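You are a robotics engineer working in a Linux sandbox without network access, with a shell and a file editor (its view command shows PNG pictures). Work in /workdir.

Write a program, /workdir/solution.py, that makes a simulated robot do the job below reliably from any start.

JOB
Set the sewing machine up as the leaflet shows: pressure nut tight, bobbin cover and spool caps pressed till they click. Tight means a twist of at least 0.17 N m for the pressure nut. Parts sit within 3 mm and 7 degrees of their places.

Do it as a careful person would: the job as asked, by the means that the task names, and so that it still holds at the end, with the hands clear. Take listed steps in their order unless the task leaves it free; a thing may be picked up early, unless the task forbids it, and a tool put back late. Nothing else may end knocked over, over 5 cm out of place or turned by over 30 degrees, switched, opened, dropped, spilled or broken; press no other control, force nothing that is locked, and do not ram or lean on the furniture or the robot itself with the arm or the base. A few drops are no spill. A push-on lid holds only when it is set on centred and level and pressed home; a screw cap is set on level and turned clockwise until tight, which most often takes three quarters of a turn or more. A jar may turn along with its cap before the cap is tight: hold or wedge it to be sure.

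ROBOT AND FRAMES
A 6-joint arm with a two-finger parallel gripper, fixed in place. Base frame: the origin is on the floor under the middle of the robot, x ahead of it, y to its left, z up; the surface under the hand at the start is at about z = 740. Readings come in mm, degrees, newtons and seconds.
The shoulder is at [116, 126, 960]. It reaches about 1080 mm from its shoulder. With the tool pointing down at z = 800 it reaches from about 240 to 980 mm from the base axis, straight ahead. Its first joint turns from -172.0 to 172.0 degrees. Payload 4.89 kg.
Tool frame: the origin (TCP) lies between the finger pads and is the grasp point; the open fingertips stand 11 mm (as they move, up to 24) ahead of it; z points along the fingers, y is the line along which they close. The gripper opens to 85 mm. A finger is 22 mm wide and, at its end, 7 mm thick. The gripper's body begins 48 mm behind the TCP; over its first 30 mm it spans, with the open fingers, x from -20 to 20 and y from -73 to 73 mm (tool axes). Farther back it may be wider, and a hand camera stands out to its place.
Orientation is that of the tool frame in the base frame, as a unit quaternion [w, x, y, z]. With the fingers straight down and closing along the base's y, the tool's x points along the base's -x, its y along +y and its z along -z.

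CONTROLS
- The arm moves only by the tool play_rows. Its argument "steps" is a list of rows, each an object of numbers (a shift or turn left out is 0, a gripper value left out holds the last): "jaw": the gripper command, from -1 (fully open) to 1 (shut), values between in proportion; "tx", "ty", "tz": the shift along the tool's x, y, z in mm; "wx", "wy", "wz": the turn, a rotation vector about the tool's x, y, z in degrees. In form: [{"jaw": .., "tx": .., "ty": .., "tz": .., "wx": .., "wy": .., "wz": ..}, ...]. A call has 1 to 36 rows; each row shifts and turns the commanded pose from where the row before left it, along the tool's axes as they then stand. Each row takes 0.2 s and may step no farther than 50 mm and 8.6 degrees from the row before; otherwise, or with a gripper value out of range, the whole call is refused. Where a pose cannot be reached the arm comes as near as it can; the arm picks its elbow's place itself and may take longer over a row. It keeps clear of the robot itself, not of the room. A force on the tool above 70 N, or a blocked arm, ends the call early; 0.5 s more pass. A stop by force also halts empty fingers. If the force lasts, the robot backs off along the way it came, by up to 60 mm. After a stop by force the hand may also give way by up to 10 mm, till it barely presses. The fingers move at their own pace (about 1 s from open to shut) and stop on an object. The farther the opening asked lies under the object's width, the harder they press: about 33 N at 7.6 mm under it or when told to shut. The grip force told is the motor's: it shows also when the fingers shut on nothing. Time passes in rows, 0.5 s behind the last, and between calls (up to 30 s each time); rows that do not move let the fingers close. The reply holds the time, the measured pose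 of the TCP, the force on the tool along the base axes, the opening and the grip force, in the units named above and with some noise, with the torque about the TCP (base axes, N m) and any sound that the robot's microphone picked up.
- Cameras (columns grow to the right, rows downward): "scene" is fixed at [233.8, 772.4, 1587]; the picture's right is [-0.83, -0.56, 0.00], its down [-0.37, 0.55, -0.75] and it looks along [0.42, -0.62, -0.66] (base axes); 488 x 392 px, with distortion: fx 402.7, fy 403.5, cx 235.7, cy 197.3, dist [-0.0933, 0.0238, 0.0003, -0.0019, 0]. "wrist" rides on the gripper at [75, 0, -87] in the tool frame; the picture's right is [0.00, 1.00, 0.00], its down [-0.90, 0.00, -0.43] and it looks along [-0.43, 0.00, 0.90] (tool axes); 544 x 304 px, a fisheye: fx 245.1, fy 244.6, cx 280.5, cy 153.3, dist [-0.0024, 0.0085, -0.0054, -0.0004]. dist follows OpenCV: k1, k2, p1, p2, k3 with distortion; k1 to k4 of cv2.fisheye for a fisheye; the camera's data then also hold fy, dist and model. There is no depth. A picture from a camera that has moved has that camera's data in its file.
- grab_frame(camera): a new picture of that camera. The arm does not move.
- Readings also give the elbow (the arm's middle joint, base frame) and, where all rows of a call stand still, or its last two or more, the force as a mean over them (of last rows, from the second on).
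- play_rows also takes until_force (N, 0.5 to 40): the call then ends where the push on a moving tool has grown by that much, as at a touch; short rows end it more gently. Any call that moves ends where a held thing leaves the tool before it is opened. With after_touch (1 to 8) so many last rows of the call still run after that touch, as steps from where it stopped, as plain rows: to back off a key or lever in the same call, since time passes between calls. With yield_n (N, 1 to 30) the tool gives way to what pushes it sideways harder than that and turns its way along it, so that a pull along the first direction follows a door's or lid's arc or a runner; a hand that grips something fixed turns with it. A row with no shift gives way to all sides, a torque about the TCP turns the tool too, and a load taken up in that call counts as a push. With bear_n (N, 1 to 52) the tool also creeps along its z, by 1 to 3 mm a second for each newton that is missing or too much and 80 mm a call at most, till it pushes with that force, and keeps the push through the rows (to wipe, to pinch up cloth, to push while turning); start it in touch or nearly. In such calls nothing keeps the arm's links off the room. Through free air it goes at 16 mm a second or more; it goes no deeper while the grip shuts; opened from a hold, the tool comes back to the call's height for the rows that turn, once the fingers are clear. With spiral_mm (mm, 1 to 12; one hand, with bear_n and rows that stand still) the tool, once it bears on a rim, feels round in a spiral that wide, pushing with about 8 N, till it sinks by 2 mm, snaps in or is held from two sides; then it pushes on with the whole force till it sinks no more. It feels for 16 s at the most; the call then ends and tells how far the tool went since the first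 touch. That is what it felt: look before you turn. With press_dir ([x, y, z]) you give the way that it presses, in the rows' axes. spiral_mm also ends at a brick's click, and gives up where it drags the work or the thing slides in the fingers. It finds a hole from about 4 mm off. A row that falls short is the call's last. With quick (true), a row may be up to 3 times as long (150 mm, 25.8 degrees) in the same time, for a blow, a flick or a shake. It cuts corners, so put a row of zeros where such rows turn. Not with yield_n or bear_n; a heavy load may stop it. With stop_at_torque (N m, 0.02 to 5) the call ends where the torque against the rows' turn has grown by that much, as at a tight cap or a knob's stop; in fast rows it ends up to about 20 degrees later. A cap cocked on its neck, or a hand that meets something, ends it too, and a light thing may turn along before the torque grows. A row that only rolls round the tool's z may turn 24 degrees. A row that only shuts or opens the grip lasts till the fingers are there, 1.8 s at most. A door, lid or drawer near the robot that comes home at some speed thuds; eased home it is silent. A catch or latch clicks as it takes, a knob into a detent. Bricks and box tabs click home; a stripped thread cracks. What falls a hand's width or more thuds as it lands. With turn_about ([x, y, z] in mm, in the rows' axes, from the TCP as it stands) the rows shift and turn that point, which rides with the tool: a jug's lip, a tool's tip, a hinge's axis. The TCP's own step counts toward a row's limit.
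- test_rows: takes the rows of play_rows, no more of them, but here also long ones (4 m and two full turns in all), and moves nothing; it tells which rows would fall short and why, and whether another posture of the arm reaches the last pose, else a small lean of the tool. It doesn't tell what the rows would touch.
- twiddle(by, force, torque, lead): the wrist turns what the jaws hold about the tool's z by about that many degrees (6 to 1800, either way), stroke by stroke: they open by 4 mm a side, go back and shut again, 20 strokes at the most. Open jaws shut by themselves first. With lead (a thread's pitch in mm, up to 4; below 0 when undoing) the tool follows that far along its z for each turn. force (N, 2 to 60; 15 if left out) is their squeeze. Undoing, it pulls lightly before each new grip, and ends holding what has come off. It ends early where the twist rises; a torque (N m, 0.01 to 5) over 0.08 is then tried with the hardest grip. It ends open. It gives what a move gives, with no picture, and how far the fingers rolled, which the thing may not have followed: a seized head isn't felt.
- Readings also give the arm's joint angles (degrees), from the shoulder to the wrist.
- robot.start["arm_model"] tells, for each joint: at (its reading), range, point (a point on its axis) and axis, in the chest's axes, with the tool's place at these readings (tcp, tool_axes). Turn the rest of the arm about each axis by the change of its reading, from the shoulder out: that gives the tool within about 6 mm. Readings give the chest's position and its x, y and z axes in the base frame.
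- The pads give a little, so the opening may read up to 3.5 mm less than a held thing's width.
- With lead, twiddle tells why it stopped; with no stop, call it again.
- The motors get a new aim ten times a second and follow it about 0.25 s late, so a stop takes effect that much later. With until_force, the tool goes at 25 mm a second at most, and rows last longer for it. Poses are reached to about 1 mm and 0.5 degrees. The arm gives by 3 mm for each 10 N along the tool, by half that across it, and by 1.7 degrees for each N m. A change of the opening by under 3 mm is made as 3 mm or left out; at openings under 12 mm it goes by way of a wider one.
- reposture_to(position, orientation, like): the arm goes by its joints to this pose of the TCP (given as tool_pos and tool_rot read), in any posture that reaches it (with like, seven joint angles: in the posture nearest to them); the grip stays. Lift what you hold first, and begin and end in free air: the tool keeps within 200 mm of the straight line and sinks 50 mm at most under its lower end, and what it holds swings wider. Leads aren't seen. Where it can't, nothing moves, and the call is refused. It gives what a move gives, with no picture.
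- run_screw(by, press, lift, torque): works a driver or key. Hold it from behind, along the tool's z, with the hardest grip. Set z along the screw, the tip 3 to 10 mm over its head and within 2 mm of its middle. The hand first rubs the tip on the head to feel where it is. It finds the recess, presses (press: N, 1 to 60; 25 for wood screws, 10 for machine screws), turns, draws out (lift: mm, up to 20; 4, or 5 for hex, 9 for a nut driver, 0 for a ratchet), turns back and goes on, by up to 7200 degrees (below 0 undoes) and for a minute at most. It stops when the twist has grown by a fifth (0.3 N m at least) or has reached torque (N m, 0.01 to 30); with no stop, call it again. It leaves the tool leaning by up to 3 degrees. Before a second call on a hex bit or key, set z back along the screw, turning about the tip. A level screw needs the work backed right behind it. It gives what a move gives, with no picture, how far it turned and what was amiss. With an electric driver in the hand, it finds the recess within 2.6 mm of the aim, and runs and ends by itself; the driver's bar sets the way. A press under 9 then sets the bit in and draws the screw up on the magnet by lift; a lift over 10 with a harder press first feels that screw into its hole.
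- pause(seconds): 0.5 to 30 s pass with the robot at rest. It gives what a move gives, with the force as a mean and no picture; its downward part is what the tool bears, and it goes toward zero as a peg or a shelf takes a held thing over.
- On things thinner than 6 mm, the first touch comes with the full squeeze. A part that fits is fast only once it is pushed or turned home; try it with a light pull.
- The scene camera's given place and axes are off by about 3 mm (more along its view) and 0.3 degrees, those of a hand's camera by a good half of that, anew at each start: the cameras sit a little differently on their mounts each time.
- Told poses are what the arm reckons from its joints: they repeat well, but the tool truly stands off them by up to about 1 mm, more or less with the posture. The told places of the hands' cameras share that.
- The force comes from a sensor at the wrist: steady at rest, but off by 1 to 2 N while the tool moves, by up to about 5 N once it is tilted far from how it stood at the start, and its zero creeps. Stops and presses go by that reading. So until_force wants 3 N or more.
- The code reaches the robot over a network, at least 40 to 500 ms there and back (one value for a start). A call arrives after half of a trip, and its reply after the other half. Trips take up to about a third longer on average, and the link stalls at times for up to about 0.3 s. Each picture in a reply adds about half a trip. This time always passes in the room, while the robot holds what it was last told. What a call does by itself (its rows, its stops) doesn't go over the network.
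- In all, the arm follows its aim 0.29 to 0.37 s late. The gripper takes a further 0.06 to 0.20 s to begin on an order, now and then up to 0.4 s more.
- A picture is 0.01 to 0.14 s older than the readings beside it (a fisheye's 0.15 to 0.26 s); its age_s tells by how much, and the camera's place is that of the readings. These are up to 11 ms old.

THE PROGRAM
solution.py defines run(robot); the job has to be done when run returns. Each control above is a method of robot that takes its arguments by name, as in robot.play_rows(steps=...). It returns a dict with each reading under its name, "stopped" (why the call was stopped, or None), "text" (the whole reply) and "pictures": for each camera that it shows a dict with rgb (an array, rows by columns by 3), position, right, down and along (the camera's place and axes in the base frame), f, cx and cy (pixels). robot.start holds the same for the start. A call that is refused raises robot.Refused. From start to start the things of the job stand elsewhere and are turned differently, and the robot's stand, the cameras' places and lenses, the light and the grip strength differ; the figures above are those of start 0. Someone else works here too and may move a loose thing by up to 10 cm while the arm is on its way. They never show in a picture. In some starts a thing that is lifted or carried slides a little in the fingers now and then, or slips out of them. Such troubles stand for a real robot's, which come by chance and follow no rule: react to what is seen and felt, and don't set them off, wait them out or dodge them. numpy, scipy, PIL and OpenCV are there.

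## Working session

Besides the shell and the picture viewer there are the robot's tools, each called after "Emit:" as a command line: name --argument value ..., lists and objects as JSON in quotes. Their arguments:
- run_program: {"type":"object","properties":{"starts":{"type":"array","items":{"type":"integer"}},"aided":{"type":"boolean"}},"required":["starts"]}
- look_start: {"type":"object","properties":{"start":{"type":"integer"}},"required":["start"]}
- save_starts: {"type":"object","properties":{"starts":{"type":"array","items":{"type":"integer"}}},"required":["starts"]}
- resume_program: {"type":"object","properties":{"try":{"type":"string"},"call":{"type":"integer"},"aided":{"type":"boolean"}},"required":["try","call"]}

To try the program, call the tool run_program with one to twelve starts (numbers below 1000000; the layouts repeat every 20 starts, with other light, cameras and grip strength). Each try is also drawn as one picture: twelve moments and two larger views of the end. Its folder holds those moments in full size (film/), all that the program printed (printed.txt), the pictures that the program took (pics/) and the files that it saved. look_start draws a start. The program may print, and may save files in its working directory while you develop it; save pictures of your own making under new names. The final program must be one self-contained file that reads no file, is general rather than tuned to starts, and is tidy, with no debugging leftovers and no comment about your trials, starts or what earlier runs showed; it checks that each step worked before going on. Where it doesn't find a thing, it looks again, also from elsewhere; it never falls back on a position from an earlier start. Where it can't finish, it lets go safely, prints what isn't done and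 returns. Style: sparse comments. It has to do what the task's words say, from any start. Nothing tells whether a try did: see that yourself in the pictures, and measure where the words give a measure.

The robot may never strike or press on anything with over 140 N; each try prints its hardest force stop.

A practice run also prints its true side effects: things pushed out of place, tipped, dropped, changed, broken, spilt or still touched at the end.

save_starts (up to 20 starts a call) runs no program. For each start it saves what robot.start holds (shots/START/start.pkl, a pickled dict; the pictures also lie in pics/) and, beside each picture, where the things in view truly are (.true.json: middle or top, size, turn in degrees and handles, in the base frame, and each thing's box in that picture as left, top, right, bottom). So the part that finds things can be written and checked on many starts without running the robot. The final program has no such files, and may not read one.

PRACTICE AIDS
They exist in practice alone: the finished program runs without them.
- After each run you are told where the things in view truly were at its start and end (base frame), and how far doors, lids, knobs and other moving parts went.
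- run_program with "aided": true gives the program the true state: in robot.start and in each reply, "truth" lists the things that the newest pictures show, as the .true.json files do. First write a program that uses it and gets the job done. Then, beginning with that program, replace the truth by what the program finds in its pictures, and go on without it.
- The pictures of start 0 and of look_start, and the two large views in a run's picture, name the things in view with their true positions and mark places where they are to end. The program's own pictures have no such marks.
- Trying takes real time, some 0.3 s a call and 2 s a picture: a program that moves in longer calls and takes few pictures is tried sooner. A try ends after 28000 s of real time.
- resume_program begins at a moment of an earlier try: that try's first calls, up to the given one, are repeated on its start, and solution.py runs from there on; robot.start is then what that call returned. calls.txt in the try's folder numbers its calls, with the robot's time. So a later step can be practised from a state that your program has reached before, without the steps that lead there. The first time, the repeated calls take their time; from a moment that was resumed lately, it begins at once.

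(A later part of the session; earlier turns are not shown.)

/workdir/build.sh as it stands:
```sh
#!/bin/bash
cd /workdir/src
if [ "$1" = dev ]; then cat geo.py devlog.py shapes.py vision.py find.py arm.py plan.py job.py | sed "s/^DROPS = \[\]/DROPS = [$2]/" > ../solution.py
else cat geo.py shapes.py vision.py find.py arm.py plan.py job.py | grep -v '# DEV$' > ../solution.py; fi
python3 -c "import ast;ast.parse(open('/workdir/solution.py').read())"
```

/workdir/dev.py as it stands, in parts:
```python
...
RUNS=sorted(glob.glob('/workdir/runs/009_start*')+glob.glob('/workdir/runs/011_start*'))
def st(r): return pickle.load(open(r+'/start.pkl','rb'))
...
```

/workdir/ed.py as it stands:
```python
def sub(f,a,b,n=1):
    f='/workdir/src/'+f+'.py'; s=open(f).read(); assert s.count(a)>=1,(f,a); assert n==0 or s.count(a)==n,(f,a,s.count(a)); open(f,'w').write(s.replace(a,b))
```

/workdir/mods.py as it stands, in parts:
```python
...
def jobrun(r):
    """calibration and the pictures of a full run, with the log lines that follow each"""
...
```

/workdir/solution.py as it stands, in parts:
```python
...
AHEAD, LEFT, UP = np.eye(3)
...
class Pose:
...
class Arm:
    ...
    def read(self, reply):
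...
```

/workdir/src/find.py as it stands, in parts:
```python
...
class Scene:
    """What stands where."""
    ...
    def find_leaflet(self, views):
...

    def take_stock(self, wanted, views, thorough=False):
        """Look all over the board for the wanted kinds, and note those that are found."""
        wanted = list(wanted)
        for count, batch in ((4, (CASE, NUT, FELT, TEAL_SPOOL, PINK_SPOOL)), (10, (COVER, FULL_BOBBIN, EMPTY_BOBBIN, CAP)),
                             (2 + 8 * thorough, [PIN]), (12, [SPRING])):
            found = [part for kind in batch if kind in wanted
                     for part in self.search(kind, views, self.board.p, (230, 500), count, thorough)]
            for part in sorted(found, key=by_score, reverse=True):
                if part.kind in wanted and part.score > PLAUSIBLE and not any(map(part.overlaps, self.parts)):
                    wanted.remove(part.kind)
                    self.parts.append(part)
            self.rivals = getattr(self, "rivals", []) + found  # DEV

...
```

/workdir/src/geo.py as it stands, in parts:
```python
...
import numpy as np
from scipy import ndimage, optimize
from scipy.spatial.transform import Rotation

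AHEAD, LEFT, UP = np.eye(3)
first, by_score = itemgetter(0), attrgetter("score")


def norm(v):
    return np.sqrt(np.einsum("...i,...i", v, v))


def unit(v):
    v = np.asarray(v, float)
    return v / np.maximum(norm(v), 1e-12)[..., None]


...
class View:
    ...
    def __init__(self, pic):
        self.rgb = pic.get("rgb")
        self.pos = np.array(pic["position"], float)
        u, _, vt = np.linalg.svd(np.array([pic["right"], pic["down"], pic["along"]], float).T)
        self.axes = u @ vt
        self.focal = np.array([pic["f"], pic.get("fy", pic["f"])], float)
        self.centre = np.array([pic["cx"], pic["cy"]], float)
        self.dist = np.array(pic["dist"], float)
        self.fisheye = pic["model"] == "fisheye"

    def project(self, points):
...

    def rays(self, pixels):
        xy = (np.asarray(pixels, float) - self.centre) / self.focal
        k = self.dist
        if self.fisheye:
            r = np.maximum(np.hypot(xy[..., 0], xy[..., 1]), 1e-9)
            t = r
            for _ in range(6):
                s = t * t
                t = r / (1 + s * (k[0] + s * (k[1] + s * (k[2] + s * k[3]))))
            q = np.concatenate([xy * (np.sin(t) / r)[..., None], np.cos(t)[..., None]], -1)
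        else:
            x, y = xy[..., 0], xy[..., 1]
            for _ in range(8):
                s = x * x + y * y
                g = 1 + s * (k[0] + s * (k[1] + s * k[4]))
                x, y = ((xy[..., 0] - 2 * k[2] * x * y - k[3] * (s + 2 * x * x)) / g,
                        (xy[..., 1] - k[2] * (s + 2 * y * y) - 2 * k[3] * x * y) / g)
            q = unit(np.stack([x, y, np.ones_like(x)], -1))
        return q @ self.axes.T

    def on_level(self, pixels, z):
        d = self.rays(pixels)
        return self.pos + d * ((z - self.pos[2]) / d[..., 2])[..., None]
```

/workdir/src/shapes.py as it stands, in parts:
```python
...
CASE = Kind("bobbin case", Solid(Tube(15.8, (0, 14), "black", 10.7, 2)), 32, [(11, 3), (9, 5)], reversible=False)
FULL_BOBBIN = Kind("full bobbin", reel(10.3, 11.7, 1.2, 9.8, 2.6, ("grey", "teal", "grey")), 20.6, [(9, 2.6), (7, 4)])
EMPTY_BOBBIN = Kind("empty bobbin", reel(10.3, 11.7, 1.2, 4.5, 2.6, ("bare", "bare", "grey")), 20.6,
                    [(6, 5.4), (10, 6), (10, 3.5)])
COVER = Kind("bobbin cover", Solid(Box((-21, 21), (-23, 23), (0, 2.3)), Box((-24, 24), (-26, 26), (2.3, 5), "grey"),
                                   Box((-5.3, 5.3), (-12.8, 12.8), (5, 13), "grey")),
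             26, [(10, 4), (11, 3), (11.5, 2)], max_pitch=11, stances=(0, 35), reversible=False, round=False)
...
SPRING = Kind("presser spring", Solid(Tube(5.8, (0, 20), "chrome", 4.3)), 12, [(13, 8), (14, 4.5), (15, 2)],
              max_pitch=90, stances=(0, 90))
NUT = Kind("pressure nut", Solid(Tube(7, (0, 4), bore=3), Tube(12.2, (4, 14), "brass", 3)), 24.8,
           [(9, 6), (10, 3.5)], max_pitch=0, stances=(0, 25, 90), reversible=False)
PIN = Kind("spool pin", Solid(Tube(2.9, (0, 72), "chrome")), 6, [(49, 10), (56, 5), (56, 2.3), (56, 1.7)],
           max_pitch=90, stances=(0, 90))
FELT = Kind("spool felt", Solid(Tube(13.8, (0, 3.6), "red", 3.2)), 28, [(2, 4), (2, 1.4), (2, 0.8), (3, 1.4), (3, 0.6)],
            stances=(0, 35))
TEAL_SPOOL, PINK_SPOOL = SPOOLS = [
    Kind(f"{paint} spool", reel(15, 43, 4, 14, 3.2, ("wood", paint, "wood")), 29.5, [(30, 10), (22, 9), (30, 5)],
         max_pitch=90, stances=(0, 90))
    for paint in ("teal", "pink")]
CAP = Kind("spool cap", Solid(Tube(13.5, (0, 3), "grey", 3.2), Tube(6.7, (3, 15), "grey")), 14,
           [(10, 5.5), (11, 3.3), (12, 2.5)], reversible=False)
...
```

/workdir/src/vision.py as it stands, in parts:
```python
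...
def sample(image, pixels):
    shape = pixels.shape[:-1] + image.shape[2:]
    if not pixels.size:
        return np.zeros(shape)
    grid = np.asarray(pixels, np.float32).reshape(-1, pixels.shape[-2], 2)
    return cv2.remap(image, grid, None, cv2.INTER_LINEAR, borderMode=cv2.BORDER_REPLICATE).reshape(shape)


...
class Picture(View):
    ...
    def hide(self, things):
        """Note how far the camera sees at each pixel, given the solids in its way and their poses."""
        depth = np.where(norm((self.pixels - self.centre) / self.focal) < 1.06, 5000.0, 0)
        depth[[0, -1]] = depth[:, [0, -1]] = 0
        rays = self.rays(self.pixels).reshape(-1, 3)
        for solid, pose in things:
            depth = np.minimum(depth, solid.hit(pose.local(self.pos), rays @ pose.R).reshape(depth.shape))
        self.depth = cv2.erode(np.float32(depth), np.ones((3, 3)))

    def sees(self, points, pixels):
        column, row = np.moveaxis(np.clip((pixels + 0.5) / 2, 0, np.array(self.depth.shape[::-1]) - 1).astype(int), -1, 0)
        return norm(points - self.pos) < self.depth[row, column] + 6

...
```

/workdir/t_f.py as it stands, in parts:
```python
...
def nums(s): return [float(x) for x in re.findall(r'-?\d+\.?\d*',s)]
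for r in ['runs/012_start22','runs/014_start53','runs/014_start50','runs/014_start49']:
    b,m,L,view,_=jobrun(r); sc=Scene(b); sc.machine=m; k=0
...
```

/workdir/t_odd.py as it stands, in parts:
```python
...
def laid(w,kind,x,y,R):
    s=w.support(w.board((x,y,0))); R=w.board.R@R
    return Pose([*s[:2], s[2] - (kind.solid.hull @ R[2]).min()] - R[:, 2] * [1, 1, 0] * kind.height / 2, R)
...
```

Emit:
run_program --starts '[61,62,63,64,65,66,67,68]' --aided false

```text
start 61: the program ran to its end; ended at 906 s after 376 calls; force stops 0; side effects: none; picture: runs/018_start61/film.png
truly, at the start (base frame, mm): bobbin case middle [646.0, 170.0, 757.0], turned 76.0 degrees; full bobbin middle [547.0, 225.0, 756.0], turned -56.0 degrees; empty bobbin middle [539.0, 114.0, 756.0], turned 33.0 degrees; presser spring middle [469.0, 21.0, 760.0], turned 4.0 degrees; spool felt middle [498.0, -335.0, 761.0], turned -90.0 degrees; teal spool middle [699.0, -429.0, 771.0], turned 16.0 degrees; spool pin middle [543.0, -475.0, 786.0], turned -90.0 degrees; spool felt middle [498.0, -405.0, 761.0], turned -90.0 degrees; pink spool middle [724.0, -224.0, 771.0], turned 74.0 degrees; bobbin cover middle [511.0, 172.0, 756.0], turned 74.0 degrees; pressure nut middle [706.0, 191.0, 757.0], turned -144.0 degrees; spool cap middle [680.0, -489.0, 757.0], turned 51.0 degrees; spool cap middle [450.0, -173.0, 757.0], turned -28.0 degrees
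truly, at the end (base frame, mm): empty bobbin middle [591.0, -211.0, 973.0], turned -72.0 degrees; presser spring middle [591.0, -31.0, 972.0], turned 7.0 degrees; teal spool middle [591.0, -98.0, 996.0], turned 0.0 degrees; pink spool middle [591.0, -156.0, 996.0], turned 58.0 degrees; bobbin cover middle [591.0, 37.0, 793.0], turned -90.0 degrees; pressure nut middle [591.0, -31.0, 989.0], turned 16.0 degrees; spool cap middle [591.0, -156.0, 1026.0], turned 60.0 degrees; spool cap middle [591.0, -98.0, 1026.0], turned -32.0 degrees; sewing machine middle [583.0, -92.0, 872.0], turned -90.0 degrees; sewing machine board middle [583.0, -90.0, 753.0], turned -90.0 degrees
The sewing machine is set up.

start 62: the program ran to its end; ended at 1057 s after 429 calls; force stops 0; side effects: none; picture: runs/018_start62/film.png
truly, at the start (base frame, mm): bobbin case middle [529.0, 438.0, 755.0], turned 66.0 degrees; full bobbin middle [540.0, 375.0, 756.0], turned -144.0 degrees; empty bobbin middle [712.0, 320.0, 756.0], turned 139.0 degrees; presser spring middle [720.0, 529.0, 760.0], turned -85.0 degrees; spool felt middle [598.0, -135.0, 761.0], turned -90.0 degrees; teal spool middle [801.0, -160.0, 771.0], turned -136.0 degrees; spool pin middle [643.0, -275.0, 786.0], turned -90.0 degrees; spool felt middle [598.0, -205.0, 761.0], turned -90.0 degrees; pink spool middle [809.0, -294.0, 771.0], turned 32.0 degrees; bobbin cover middle [687.0, 425.0, 763.0], turned 137.0 degrees; pressure nut middle [598.0, 503.0, 757.0], turned -100.0 degrees; spool cap middle [601.0, -257.0, 757.0], turned -8.0 degrees; spool cap middle [711.0, -150.0, 757.0], turned 167.0 degrees
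truly, at the end (base frame, mm): empty bobbin middle [691.0, -12.0, 973.0], turned -175.0 degrees; presser spring middle [690.0, 168.0, 972.0], turned -96.0 degrees; teal spool middle [692.0, 102.0, 996.0], turned -75.0 degrees; pink spool middle [691.0, 44.0, 996.0], turned 121.0 degrees; bobbin cover middle [691.0, 237.0, 793.0], turned 90.0 degrees; pressure nut middle [691.0, 169.0, 989.0], turned 62.0 degrees; spool cap middle [691.0, 45.0, 1026.0], turned 22.0 degrees; spool cap middle [691.0, 103.0, 1026.0], turned -163.0 degrees; sewing machine middle [683.0, 108.0, 872.0], turned -90.0 degrees; sewing machine board middle [683.0, 110.0, 753.0], turned -90.0 degrees
pink spool: stopped in row 14: the held thing left the tool; the commanded pose is now the measured one
The sewing machine is set up.

start 63: the program ran to its end; ended at 1045 s after 444 calls; force stops 0; side effects: none; picture: runs/018_start63/film.png
truly, at the start (base frame, mm): bobbin case middle [547.0, -266.0, 753.0], turned 37.0 degrees; full bobbin middle [829.0, -302.0, 756.0], turned -159.0 degrees; empty bobbin middle [645.0, -353.0, 756.0], turned 54.0 degrees; spool pin middle [246.0, -847.0, 786.0], turned -135.0 degrees; spool felt middle [257.0, -660.0, 761.0], turned -135.0 degrees; teal spool middle [377.0, -870.0, 771.0], turned -116.0 degrees; spool pin middle [190.0, -791.0, 786.0], turned -135.0 degrees; spool felt middle [207.0, -709.0, 761.0], turned -135.0 degrees; pink spool middle [464.0, -758.0, 771.0], turned -175.0 degrees; bobbin cover middle [786.0, -262.0, 756.0], turned 180.0 degrees; pressure nut middle [659.0, -252.0, 757.0], turned -63.0 degrees; spool cap middle [303.0, -819.0, 757.0], turned -27.0 degrees; spool cap middle [294.0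, -938.0, 757.0], turned -163.0 degrees
truly, at the end (base frame, mm): empty bobbin middle [411.0, -638.0, 973.0], turned 15.0 degrees; presser spring middle [538.0, -511.0, 972.0], turned -42.0 degrees; teal spool middle [491.0, -557.0, 996.0], turned -131.0 degrees; pink spool middle [449.0, -599.0, 996.0], turned 122.0 degrees; bobbin cover middle [586.0, -463.0, 793.0], turned 45.0 degrees; pressure nut middle [538.0, -511.0, 989.0], turned 100.0 degrees; spool cap middle [491.0, -557.0, 1026.0], turned 5.0 degrees; spool cap middle [450.0, -599.0, 1026.0], turned -130.0 degrees; sewing machine middle [489.0, -548.0, 872.0], turned -135.0 degrees; sewing machine board middle [490.0, -547.0, 753.0], turned -135.0 degrees
pressure nut: stopped in row 4: the held thing left the tool; the commanded pose is now the measured one
empty bobbin: stopped in row 10: the held thing left the tool; the commanded pose is now the measured one
spool cap: stopped in row 7: the held thing left the tool; the commanded pose is now the measured one
The sewing machine is set up.

start 64: the program ran to its end; ended at 900 s after 378 calls; force stops 0; side effects: none; picture: runs/018_start64/film.png
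truly, at the start (base frame, mm): bobbin case middle [834.0, -163.0, 757.0], turned -167.0 degrees; full bobbin middle [544.0, -317.0, 756.0], turned 116.0 degrees; empty bobbin middle [851.0, -254.0, 756.0], turned -142.0 degrees; spool pin middle [317.0, -776.0, 786.0], turned -135.0 degrees; spool felt middle [327.0, -589.0, 761.0], turned -135.0 degrees; teal spool middle [235.0, -670.0, 771.0], turned -111.0 degrees; spool pin middle [260.0, -720.0, 786.0], turned -135.0 degrees; spool felt middle [278.0, -639.0, 761.0], turned -135.0 degrees; pink spool middle [330.0, -703.0, 771.0], turned 19.0 degrees; bobbin cover middle [721.0, -107.0, 756.0], turned 43.0 degrees; pressure nut middle [797.0, -221.0, 757.0], turned -20.0 degrees; spool cap middle [325.0, -817.0, 757.0], turned 64.0 degrees; spool cap middle [421.0, -636.0, 757.0], turned 30.0 degrees; sewing machine middle [560.0, -477.0, 872.0], turned -135.0 degrees
truly, at the end (base frame, mm): empty bobbin middle [481.0, -567.0, 973.0], turned 157.0 degrees; presser spring middle [609.0, -440.0, 972.0], turned 60.0 degrees; teal spool middle [562.0, -487.0, 996.0], turned -37.0 degrees; pink spool middle [520.0, -528.0, 996.0], turned -14.0 degrees; bobbin cover middle [656.0, -392.0, 793.0], turned -135.0 degrees; pressure nut middle [608.0, -440.0, 989.0], turned 130.0 degrees; spool cap middle [520.0, -528.0, 1026.0], turned 95.0 degrees; spool cap middle [561.0, -487.0, 1026.0], turned -19.0 degrees; sewing machine middle [560.0, -477.0, 872.0], turned -135.0 degrees; sewing machine board middle [561.0, -476.0, 753.0], turned -135.0 degrees
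The sewing machine is set up.

start 65: the program ran to its end; ended at 976 s after 399 calls; force stops 0; side effects: none; picture: runs/018_start65/film.png
truly, at the start (base frame, mm): bobbin case middle [485.0, -188.0, 753.0], turned -104.0 degrees; full bobbin middle [692.0, -363.0, 756.0], turned -59.0 degrees; empty bobbin middle [644.0, -334.0, 756.0], turned 174.0 degrees; spool pin middle [211.0, -741.0, 786.0], turned -135.0 degrees; spool felt middle [221.0, -554.0, 761.0], turned -135.0 degrees; teal spool middle [315.0, -752.0, 771.0], turned -111.0 degrees; spool pin middle [154.0, -684.0, 786.0], turned -135.0 degrees; spool felt middle [172.0, -603.0, 761.0], turned -135.0 degrees; pink spool middle [159.0, -795.0, 755.0], turned -40.0 degrees; bobbin cover middle [723.0, -312.0, 756.0], turned 164.0 degrees; pressure nut middle [827.0, -235.0, 757.0], turned 112.0 degrees; spool cap middle [274.0, -688.0, 757.0], turned 163.0 degrees
truly, at the end (base frame, mm): empty bobbin middle [375.0, -532.0, 973.0], turned -156.0 degrees; presser spring middle [503.0, -404.0, 972.0], turned -67.0 degrees; teal spool middle [455.0, -452.0, 996.0], turned -48.0 degrees; pink spool middle [414.0, -492.0, 996.0], turned -18.0 degrees; bobbin cover middle [550.0, -356.0, 793.0], turned -135.0 degrees; pressure nut middle [502.0, -404.0, 989.0], turned -90.0 degrees; spool cap middle [455.0, -452.0, 1026.0], turned -164.0 degrees; spool cap middle [414.0, -492.0, 1026.0], turned 48.0 degrees; sewing machine middle [454.0, -442.0, 872.0], turned -135.0 degrees; sewing machine board middle [455.0, -440.0, 753.0], turned -135.0 degrees
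The sewing machine is set up.

start 66: the program ran to its end; ended at 914 s after 410 calls; force stops 0; side effects: none; picture: runs/018_start66/film.png
truly, at the start (base frame, mm): bobbin case middle [631.0, -249.0, 757.0], turned -56.0 degrees; full bobbin middle [469.0, -200.0, 750.0], turned 56.0 degrees; empty bobbin middle [364.0, -306.0, 751.0], turned 101.0 degrees; presser spring middle [668.0, -309.0, 760.0], turned 147.0 degrees; spool pin middle [176.0, -776.0, 786.0], turned -135.0 degrees; spool felt middle [186.0, -589.0, 761.0], turned -135.0 degrees; teal spool middle [158.0, -535.0, 771.0], turned -4.0 degrees; spool pin middle [119.0, -720.0, 786.0], turned -135.0 degrees; spool felt middle [137.0, -638.0, 761.0], turned -135.0 degrees; pink spool middle [330.0, -771.0, 771.0], turned 74.0 degrees; bobbin cover middle [566.0, -150.0, 756.0], turned -73.0 degrees; pressure nut middle [721.0, -344.0, 757.0], turned 2.0 degrees; spool cap middle [248.0, -689.0, 757.0], turned 5.0 degrees; spool cap middle [43.0, -696.0, 757.0], turned 132.0 degrees; sewing machine middle [418.0, -477.0, 872.0], turned -135.0 degrees
truly, at the end (base frame, mm): empty bobbin middle [340.0, -567.0, 973.0], turned -18.0 degrees; presser spring middle [467.0, -439.0, 972.0], turned 158.0 degrees; teal spool middle [421.0, -488.0, 996.0], turned -17.0 degrees; pink spool middle [379.0, -528.0, 996.0], turned 45.0 degrees; bobbin cover middle [515.0, -392.0, 793.0], turned -135.0 degrees; pressure nut middle [467.0, -440.0, 989.0], turned 171.0 degrees; spool cap middle [421.0, -488.0, 1026.0], turned 30.0 degrees; spool cap middle [379.0, -527.0, 1026.0], turned 162.0 degrees; sewing machine middle [419.0, -477.0, 872.0], turned -135.0 degrees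; sewing machine board middle [419.0, -476.0, 753.0], turned -135.0 degrees
The sewing machine is set up.

start 67: the program ran to its end; ended at 995 s after 408 calls; force stops 0; side effects: none; picture: runs/018_start67/film.png
truly, at the start (base frame, mm): bobbin case middle [601.0, 475.0, 757.0], turned 75.0 degrees; full bobbin middle [552.0, 479.0, 756.0], turned 60.0 degrees; empty bobbin middle [504.0, 155.0, 756.0], turned -44.0 degrees; presser spring middle [722.0, 321.0, 760.0], turned -105.0 degrees; spool pin middle [673.0, -275.0, 786.0], turned -90.0 degrees; spool felt middle [548.0, -135.0, 761.0], turned -90.0 degrees; teal spool middle [689.0, -156.0, 771.0], turned -94.0 degrees; spool pin middle [593.0, -275.0, 786.0], turned -90.0 degrees; spool felt middle [548.0, -205.0, 761.0], turned -90.0 degrees; pink spool middle [639.0, -259.0, 771.0], turned 9.0 degrees; bobbin cover middle [683.0, 508.0, 756.0], turned -40.0 degrees; pressure nut middle [660.0, 374.0, 757.0], turned -128.0 degrees; spool cap middle [640.0, -315.0, 757.0], turned 180.0 degrees; spool cap middle [474.0, -155.0, 753.0], turned -27.0 degrees; sewing machine middle [633.0, 108.0, 872.0], turned -90.0 degrees; sewing machine board middle [633.0, 110.0, 753.0], turned -90.0 degrees
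truly, at the end (base frame, mm): empty bobbin middle [641.0, -11.0, 973.0], turned -44.0 degrees; presser spring middle [641.0, 169.0, 972.0], turned -121.0 degrees; teal spool middle [642.0, 103.0, 996.0], turned -31.0 degrees; pink spool middle [642.0, 44.0, 996.0], turned 67.0 degrees; bobbin cover middle [641.0, 237.0, 793.0], turned -90.0 degrees; pressure nut middle [641.0, 169.0, 989.0], turned 31.0 degrees; spool cap middle [641.0, 45.0, 1026.0], turned -153.0 degrees; spool cap middle [641.0, 103.0, 1026.0], turned -9.0 degrees; sewing machine middle [633.0, 108.0, 872.0], turned -90.0 degrees; sewing machine board middle [633.0, 110.0, 753.0], turned -90.0 degrees
The sewing machine is set up.

start 68: the program ran to its end; ended at 943 s after 390 calls; force stops 0; side effects: none; picture: runs/018_start68/film.png
truly, at the start (base frame, mm): bobbin case middle [609.0, -288.0, 757.0], turned 26.0 degrees; empty bobbin middle [758.0, -341.0, 756.0], turned -79.0 degrees; presser spring middle [434.0, -362.0, 760.0], turned 107.0 degrees; spool pin middle [246.0, -776.0, 786.0], turned -135.0 degrees; spool felt middle [257.0, -589.0, 761.0], turned -135.0 degrees; teal spool middle [371.0, -783.0, 771.0], turned 141.0 degrees; spool pin middle [190.0, -720.0, 786.0], turned -135.0 degrees; spool felt middle [207.0, -638.0, 761.0], turned -135.0 degrees; pink spool middle [180.0, -773.0, 771.0], turned 74.0 degrees; bobbin cover middle [827.0, -223.0, 756.0], turned 48.0 degrees; pressure nut middle [506.0, -280.0, 757.0], turned -81.0 degrees; spool cap middle [326.0, -685.0, 757.0], turned 58.0 degrees; spool cap middle [325.0, -822.0, 757.0], turned -20.0 degrees; sewing machine middle [489.0, -477.0, 872.0], turned -135.0 degrees
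truly, at the end (base frame, mm): empty bobbin middle [410.0, -568.0, 973.0], turned -107.0 degrees; presser spring middle [537.0, -440.0, 972.0], turned 112.0 degrees; teal spool middle [492.0, -487.0, 996.0], turned -161.0 degrees; pink spool middle [450.0, -527.0, 996.0], turned 59.0 degrees; bobbin cover middle [586.0, -392.0, 793.0], turned -135.0 degrees; pressure nut middle [538.0, -440.0, 989.0], turned 115.0 degrees; spool cap middle [492.0, -487.0, 1026.0], turned 69.0 degrees; spool cap middle [450.0, -528.0, 1026.0], turned 12.0 degrees; sewing machine middle [489.0, -477.0, 872.0], turned -135.0 degrees; sewing machine board middle [490.0, -476.0, 753.0], turned -135.0 degrees
The sewing machine is set up.
```

```bash
cd /workdir && python3 sm.py 018 | cut -c1-220; ls runs/018_start61 | head -20 | tr '\n' ' '
```

```text
== 018_start61
[121] prnu <124:not there -1> s0.88 s0.85 h0.75 z-0.0 low240.14 r720 r720 r720 {tight} r171 {tight} r0 in0.68/+1.0
   pic 79 cpu 60
== 018_start62
[270] spfe s1.05 s1.03 h0.41 z+2.6*(0.67) low225.01 in0.86/+0.5
[335] pisp s0.76 s0.75 {pped in row 14: the held thing left the tool} {heard: thud} <349:SETBACK stopped in row 14: the held thing left the tool; the commanded> <353:not there -1> s0.76/90° s0.72/90° s0.71/90° s0.70/90° 
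   pic 90 cpu 84
== 018_start63
[92] boco s0.84 s0.78 h0.31 z-3.1*(0.50) T SNAP low30.7 in0.78/+0.0
[137] prnu s0.85 s0.83 {topped in row 4: the held thing left the tool} <151:SETBACK stopped in row 4: the held thing left the tool; the commanded > s0.85 s0.83 h0.37 z-2.9*(0.64) low239.82 r720 r720 r720 {tight} r161 {ti
[184] embo s0.87 s0.75 {pped in row 10: the held thing left the tool} {heard: thud} <198:SETBACK stopped in row 10: the held thing left the tool; the commanded> s0.86 s0.76 h0.40 z-0.1 low216.7 T pre-0.03
[398] spca s0.76 s0.76 {opped in row 7: the held thing left the tool} {heard: thud} <413:SETBACK stopped in row 7: the held thing left the tool; the commanded > s0.75 s0.75 h0.46 z+0.7 SNAP low266.31 in0.72/+0.5
   pic 91 cpu 72
== 018_start64
[33] boca <36:not there 0.1> s0.83 s0.82 h0.35 z-0.2 low31.87 in0.62/+0.0
   pic 79 cpu 65
== 018_start65
[170] embo s0.64 s0.62 h0.42 z+0.8*(0.50) T T T <191:hemmed True 227.14> low215.89 T pre-0.55
   pic 82 cpu 75
== 018_start66
[169] embo <172:not there -1> s0.59 s0.75 h0.45 z+0.5 low215.9 T pre-0.34
   pic 83 cpu 67
== 018_start67
[98] prsp s0.54 s0.51 h0.17 z+1.6*(0.19) low212.44 in0.48/+0.0
   pic 85 cpu 83
== 018_start68
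   pic 80 cpu 62
cal.pkl calls.txt film film.png log.txt pics printed.txt s001.pkl s002.pkl s003.pkl s004.pkl s005.pkl s006.pkl s007.pkl s008.pkl s009.pkl s010.pkl s011.pkl s012.pkl s013.pkl 
```

View /workdir/runs/018_start62/film.png

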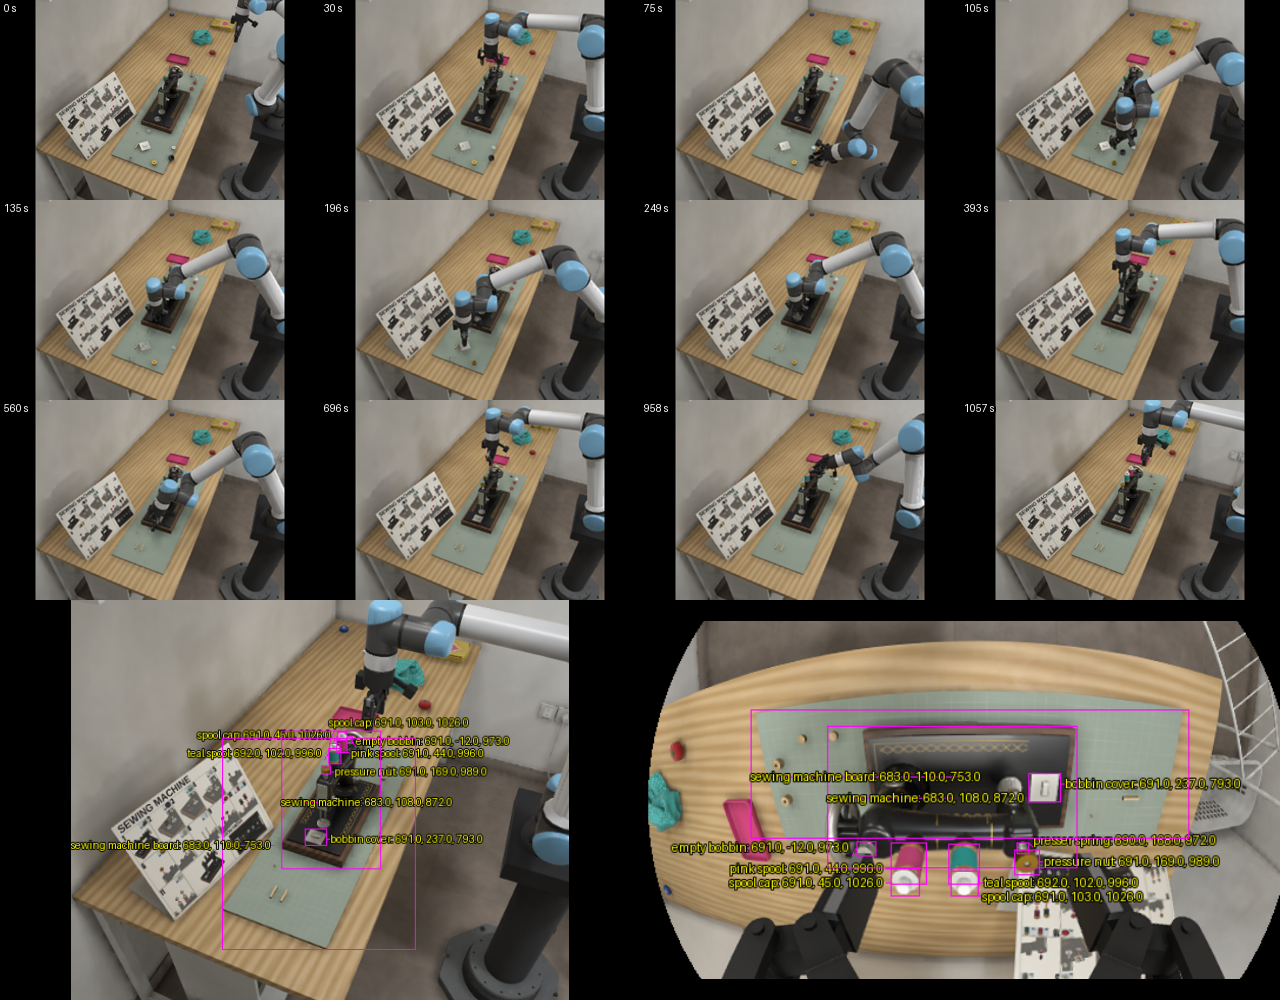

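```bash
cd /workdir && export OMP_NUM_THREADS=1 OPENBLAS_NUM_THREADS=1 && cat > t_lf.py <<'E'
from mods import *
import mods; mods.LOG=lambda *a:None
ims=[]
for r in ['018_start61','018_start64','014_start50','014_start51','016_start59','018_start62']:
    b,m,L,view,start=jobrun('runs/'+r); sc=Scene(b); sc.machine=m
    vs=[view(n) for n in (1,2,3)]; sc.find_leaflet(vs)
    ys,zs=np.meshgrid(np.linspace(210,-210,630),np.linspace(300,0,450)); pts=sc.leaflet(np.dstack([0*ys,ys,zs]))
    best=np.zeros(ys.shape); out=np.zeros(ys.shape+(3,),np.uint8)
    for n in list(range(1,40)):
        v=view(n); px=v.project(pts); d=pts-v.pos
        w=v.sees(pts,px)*abs(unit(d)@sc.leaflet.R[:,0])/norm(d)**2
        im=sample(v.rgb,px); k=w>best*1.3; out[k]=im[k]; best=np.where(k,w,best)
    cv2.putText(out,r[-2:],(5,25),0,0.8,(255,0,0),2); ims.append(out)
cv2.imwrite('v/a.png',np.vstack([np.hstack(ims[:3]),np.hstack(ims[3:])])[...,::-1])
E
python3 t_lf.py
```

```text
(no output)
```

View /workdir/v/a.png

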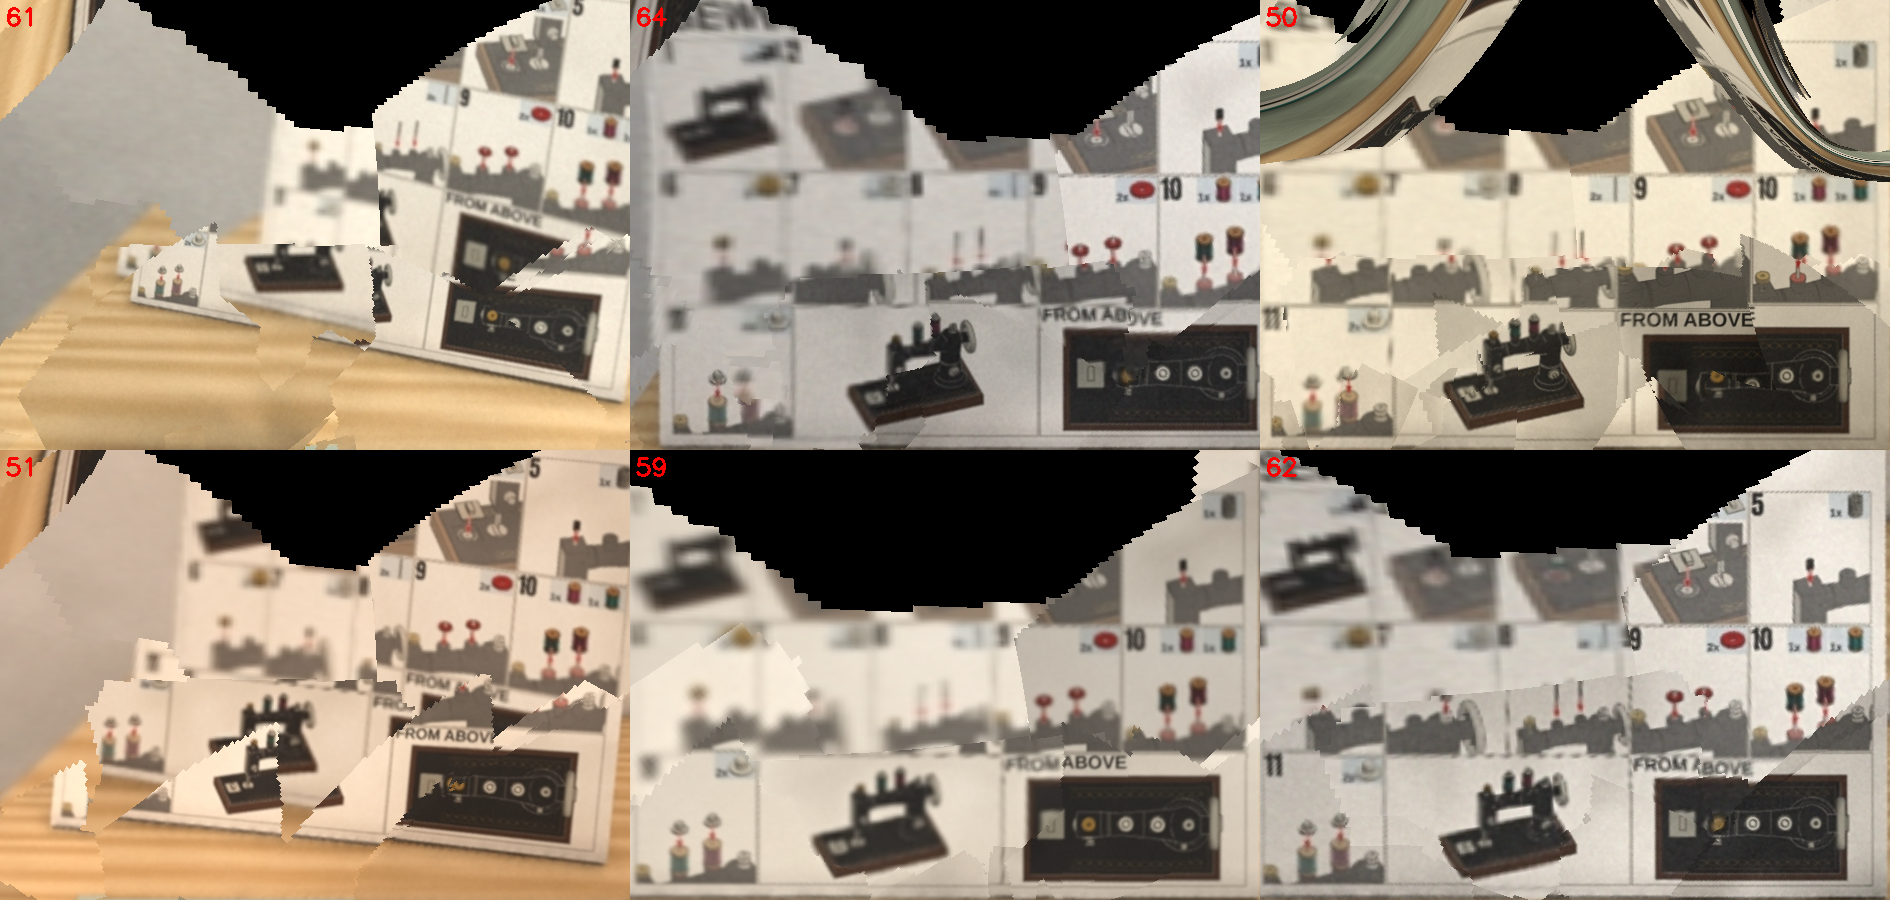

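```bash
cd /workdir; grep -H "> leaflet" runs/01[3-8]*/log.txt | sed 's/runs.//; s/.log.txt: *> leaflet//' | awk '{printf "%s; ", $0} END{print ""}'
```

```text
013_start28 [226.07 236.57  -9.97] [0.58]; 013_start32 [214.74 284.15  -9.97] [0.54]; 013_start34 [225.82 225.07  -9.97] [0.62]; 014_start41 [265.51 244.66  -9.97] [0.71]; 014_start43 [259.1  281.74  -9.97] [0.58]; 014_start44 [205.05 305.39  -9.96] [0.65]; 014_start49 [240.09 274.61 -10.01] [0.53]; 014_start50 [191.5  240.57  -9.96] [0.83]; 014_start51 [231.36 269.96  -9.96] [0.62]; 014_start53 [200.78 321.75  -9.98] [0.54]; 014_start55 [202.07 231.32  -9.97] [0.8]; 015_start42 [205.35 304.92  -9.96] [0.52]; 015_start43 [259.06 281.87  -9.97] [0.58]; 015_start45 [222.74 310.63  -9.97] [0.56]; 015_start46 [243.09 308.39  -9.98] [0.53]; 015_start49 [240.18 274.57 -10.01] [0.53]; 015_start53 [200.86 321.74  -9.98] [0.53]; 016_start47 [236.61 297.77  -9.96] [0.57]; 016_start56 [253.29 298.58  -9.97] [0.61]; 016_start57 [185.55 241.73  -9.97] [0.8]; 016_start58 [222.2  293.84  -9.97] [0.56]; 016_start59 [234.67 308.01  -9.97] [0.57]; 016_start60 [189.12 255.48  -9.96] [0.77]; 018_start61 [264.73 244.33  -9.98] [0.59]; 018_start62 [205.13 304.95  -9.97] [0.75]; 018_start63 [258.44 281.78  -9.99] [0.6]; 018_start64 [205.25 305.46  -9.96] [0.63]; 018_start65 [222.59 310.1   -9.97] [0.56]; 018_start66 [242.83 309.21  -9.96] [0.75]; 018_start67 [237.61 295.47  -9.99] [0.51]; 018_start68 [225.99 236.41  -9.97] [0.58]; 
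```

```bash
cd /workdir && export OMP_NUM_THREADS=1 OPENBLAS_NUM_THREADS=1 && python3 - <<'E'
from ed import sub
sub('plan','''        for tilt in kind.stances:
''','''        for tilt, fall in product(kind.stances, (0, 5)):
''')
sub('plan','''            foot = Pose(-UP * (kind.solid.hull @ R[2]).min() - R[:, 2] * [1, 1, 0] * kind.height / 2, R)
''','''            foot = kind.laid(R) + fall * UP
''')
sub('plan','return cost + 2 * tilt, goal','return cost + 2 * tilt + 10 * fall, goal')
sub('shapes','''    def flipped(self, pose):''','''    def laid(self, R):
        """Its pose when it is turned by R and lies on the origin."""
        return Pose(-UP * (self.solid.hull @ R[2]).min() - R[:, 2] * [1, 1, 0] * self.height / 2, R)

    def flipped(self, pose):''')
sub('find','''            return Pose([*spot[:2], z - (kind.solid.hull @ R[2]).min()] - R[:, 2] * [1, 1, 0] * kind.height / 2, R)
''','''            return kind.laid(R) + [*spot[:2], z]
''')
E
python3 t_odd.py 22 33 | grep -v leaflet; bash build.sh; awk 'length>120' solution.py | wc -l; wc -l solution.py; python3 -m pyflakes solution.py 2>&1 | head; python3 - <<'E'
import re,ast,collections
s=open('/workdir/solution.py').read(); c=collections.Counter(re.findall(r'[A-Za-z_]\w*',s))
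t=ast.parse(s); names=set()
for n in ast.walk(t):
    if isinstance(n,(ast.FunctionDef,ast.ClassDef)): names.add(n.name)
    elif isinstance(n,ast.Name) and isinstance(n.ctx,ast.Store): names.add(n.id)
    elif isinstance(n,ast.Attribute) and isinstance(n.ctx,ast.Store): names.add(n.attr)
    elif isinstance(n,ast.alias): names.add(n.asname or n.name)
    elif isinstance(n,ast.arg): names.add(n.arg)
print([n for n in names if c[n]<2])
E
```

```text
22 | feltbase(p11 l11) 4s | feltbase2(p11 l11) 4s | feltbed(p20 l20) 12s | caply(p128 l9)>90(p0 l0) 1s | caply2(p90 l29)>52(p0 l0) 2s | capinv(p128 l52)>90(p0 l0) 1s | pinly(p90 l0) 1s | pinbed!NOPLAN 5s | sprly(p75 l15) 1s | spoolly!NOPLAN 1s | covup(p60 l38)>110(p11 l11) 1s | covup2(p45 l45)>110(p11 l11) 1s | nutinv(p128 l52)>90(p0 l0) 1s | caseinv(p128 l52)>90(p11 l11) 3s | nutly(p45 l47)>25(p0 l0) 2s | boly(p75 l15)>35(p11 l11) 4s
33 | feltbase(p11 l11) 4s | feltbase2(p11 l11) 4s | feltbed(p20 l20) 12s | caply(p128 l9)>90(p0 l0) 1s | caply2(p90 l29)>52(p0 l0) 2s | capinv(p128 l52)>90(p0 l0) 1s | pinly(p90 l0) 1s | pinbed!NOPLAN 5s | sprly(p75 l15) 1s | spoolly!NOPLAN 1s | covup!NOPLAN 1s | covup2!NOPLAN 1s | nutinv(p128 l52)>90(p0 l0) 1s | caseinv(p128 l52)>90(p11 l11) 3s | nutly(p75 l21)>25(p0 l0) 1s | boly(p90 l15)>35(p11 l11) 5s
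25
1705 solution.py
python3.13: No module named pyflakes
['optimize', '__post_init__', '__matmul__', '__add__', 'on_level', 'run', '__call__']
```

```bash
cd /workdir && export OMP_NUM_THREADS=1 OPENBLAS_NUM_THREADS=1 && python3 - <<'E'
from ed import sub
s=open('src/geo.py').read()
if 'def on_level' in s:
    s=s[:s.index('    def rays(self, pixels):')]+'''    def rays(self, pixels):
        undistort = cv2.fisheye.undistortPoints if self.fisheye else cv2.undistortPoints
        xy = undistort(((pixels - self.centre) / self.focal).reshape(-1, 1, 2), np.eye(3), self.dist)[:, 0]
        return unit(np.column_stack([xy, np.ones(len(xy))])) @ self.axes.T
'''
    s=s.replace('from scipy import ndimage, optimize','from scipy import ndimage')
    s='''"""Set up the sewing machine in the leaflet's order.

Models of the board, the machine and the parts are fitted to the hand camera's pictures. Each part is looked at
again before it is taken, felt into its seat and checked there; one that slips out is sought and taken anew.
Units are mm, degrees and newtons.
"""
'''+s.replace('''from scipy.spatial.transform import Rotation

''','''from scipy.spatial.transform import Rotation


# ---------------------------------------------------------------- geometry

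''')
    open('src/geo.py','w').write(s)
    sub('vision','self.rays(self.pixels).reshape(-1, 3)','self.rays(self.pixels)')
    sub('geo','self.rgb = pic.get("rgb")','self.rgb = pic["rgb"]')
    sub('find','def take_stock(self, wanted, views, thorough=False):','def take_stock(self, wanted, views):')
    sub('find','''        for count, batch in ((4, (CASE, NUT, FELT, TEAL_SPOOL, PINK_SPOOL)), (10, (COVER, FULL_BOBBIN, EMPTY_BOBBIN, CAP)),
                             (2 + 8 * thorough, [PIN]), (12, [SPRING])):''','''        for count, batch in ((4, [CASE, NUT, FELT, *SPOOLS]), (10, [COVER, FULL_BOBBIN, EMPTY_BOBBIN, CAP]),
                             (2, [PIN]), (12, [SPRING])):''')
    sub('find','(230, 500), count, thorough)]','(230, 500), count)]')
E
python3 - <<'E'
from mods import *
s=st(RUNS[0])
for c in 'wrist','scene':
    v=Picture(s['pictures'][c]); print(abs(v.project(v.pos+100*v.rays(v.pixels))-v.pixels.reshape(-1,2)).max())
E
for m in geo shapes vision find arm plan job; do awk -v m=$m 'length>120 && !/# DEV$/ {print m":"NR": "$0}' src/$m.py; done
```

```text
4.547473508864641e-13
2.738968254334395e-05
shapes:111:         rings = [*product([self.radius], spaced(*self.z, pitch)), *product(spaced(self.bore, self.radius, pitch)[:-1], self.z)]
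shapes:259: UPTURNED_COVER = Kind("bobbin cover", Solid(Box((-5.3, 5.3), (-12.8, 12.8), (0, 8)), Box((-24, 24), (-26, 26), (8, 11))),
vision:52:         column, row = np.moveaxis(np.clip((pixels + 0.5) / 2, 0, np.array(self.depth.shape[::-1]) - 1).astype(int), -1, 0)
vision:75:                  "chrome": [ramp(0.25 * abs(shade) + np.maximum(cool, 0) + np.clip(0.1 - abs(red - 0.1), 0, 0.04), 0.01, 0.11),
vision:91:         self.pixels, ahead, aside = view.project([self.points, self.points + self.tangents / 10, self.points + across / 10])
find:28:             hole = mine & (norm(spots[:, :2]) < piece.bore + 0.2) & (piece.bore > 0 and piece.paint not in ("black", "red"))
find:77:         votes = sum(cv2.filter2D(np.float32(np.clip(image, -1, 1)), -1, band / band.sum(), borderType=cv2.BORDER_CONSTANT)
find:149:         beyond, outward = max((abs(x) - MAT.high[0], AHEAD * np.sign(x)), (abs(y) - MAT.high[1], LEFT * np.sign(y)), key=first)
find:163:             ways += [(laid(R @ rot(LEFT, tilt), z), LEANING, ODD) for R, z, tilt in product(turns, floors, (160, 180, 200))]
find:184:         return (MACHINE.distance(self.machine.local(point)) < 20 or LEAFLET.distance(self.leaflet.local(above)).min() < 30
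find:202:                     pose = fit(views, kind.solid, pose, leeway, (5, 3, 2) if kind.round else (7, 5, 3, 2), Pose(kind.middle(pose)))
arm:43:         slack = min(self.upper + self.fore - 10 - reach, reach - 205, 166 - abs(roll), 100 * (0.8 - abs(tool.axis @ side)))
arm:51:         limbs = [(elbow, end, 18, 64), *[(elbow + k * side, outer + k * side, 16, 57) for k in (-25, 25)], (outer, inner, 7, 51),
arm:54:         spheres, radii = joined((self.base + a + np.outer(np.arange(n) / (n - 1), b - a), [r] * n) for a, b, n, r in limbs)
arm:112:         return [pose for a, b in zip([self.aim] + waypoints, waypoints) for pose in self.links.between(a, b, step, turn) + [b]]
arm:116:         return "would fall short" not in self.robot.test_rows(steps=self.rows(self.through(waypoints, 120, 25)[:36]))["text"]
plan:74:                     frontier.append((max(z - there.p[2], 0) + 2 * max(30 - slack, 0) + 4 * len(way), after, way + [there]))
plan:138:                 room = min(room, self.room(tool + z * UP, held.kind.width + LOOSE, target, fine=8)) if room >= 0 else room
plan:162:                        *[part.kind.solid.distance(part.pose.local(spots)) for part in self.parts if part is not target]], 0)
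plan:198:                 if take.axis[2] < -0.6 and (pose.axis[2] > -0.5 or not kind.reversible) and (at_low_corner or not aside):
plan:218:                 if room >= 0 and self.room(take, kind.width + 3, part) >= 0 and self.room(take + 25 * UP, kind.width + 3, part) >= 0:
job:235:         poses = [fit([view], SEATS, pose, (0.3, 0.3, 0.01, 0.002, 0.002, 0.01), (3, 2)) for pose in (world.machine, moved)]
job:237:         if max(moved.gap(world.machine)) > 2.5 and agreement([view], MACHINE, moved) > agreement([view], MACHINE, poses[0]) + 0.15:
job:363:             stopped = arm.read(self.robot.twiddle(by=45 if stops and stops[-1] else 720, force=30, torque=TIGHT, lead=1))
```

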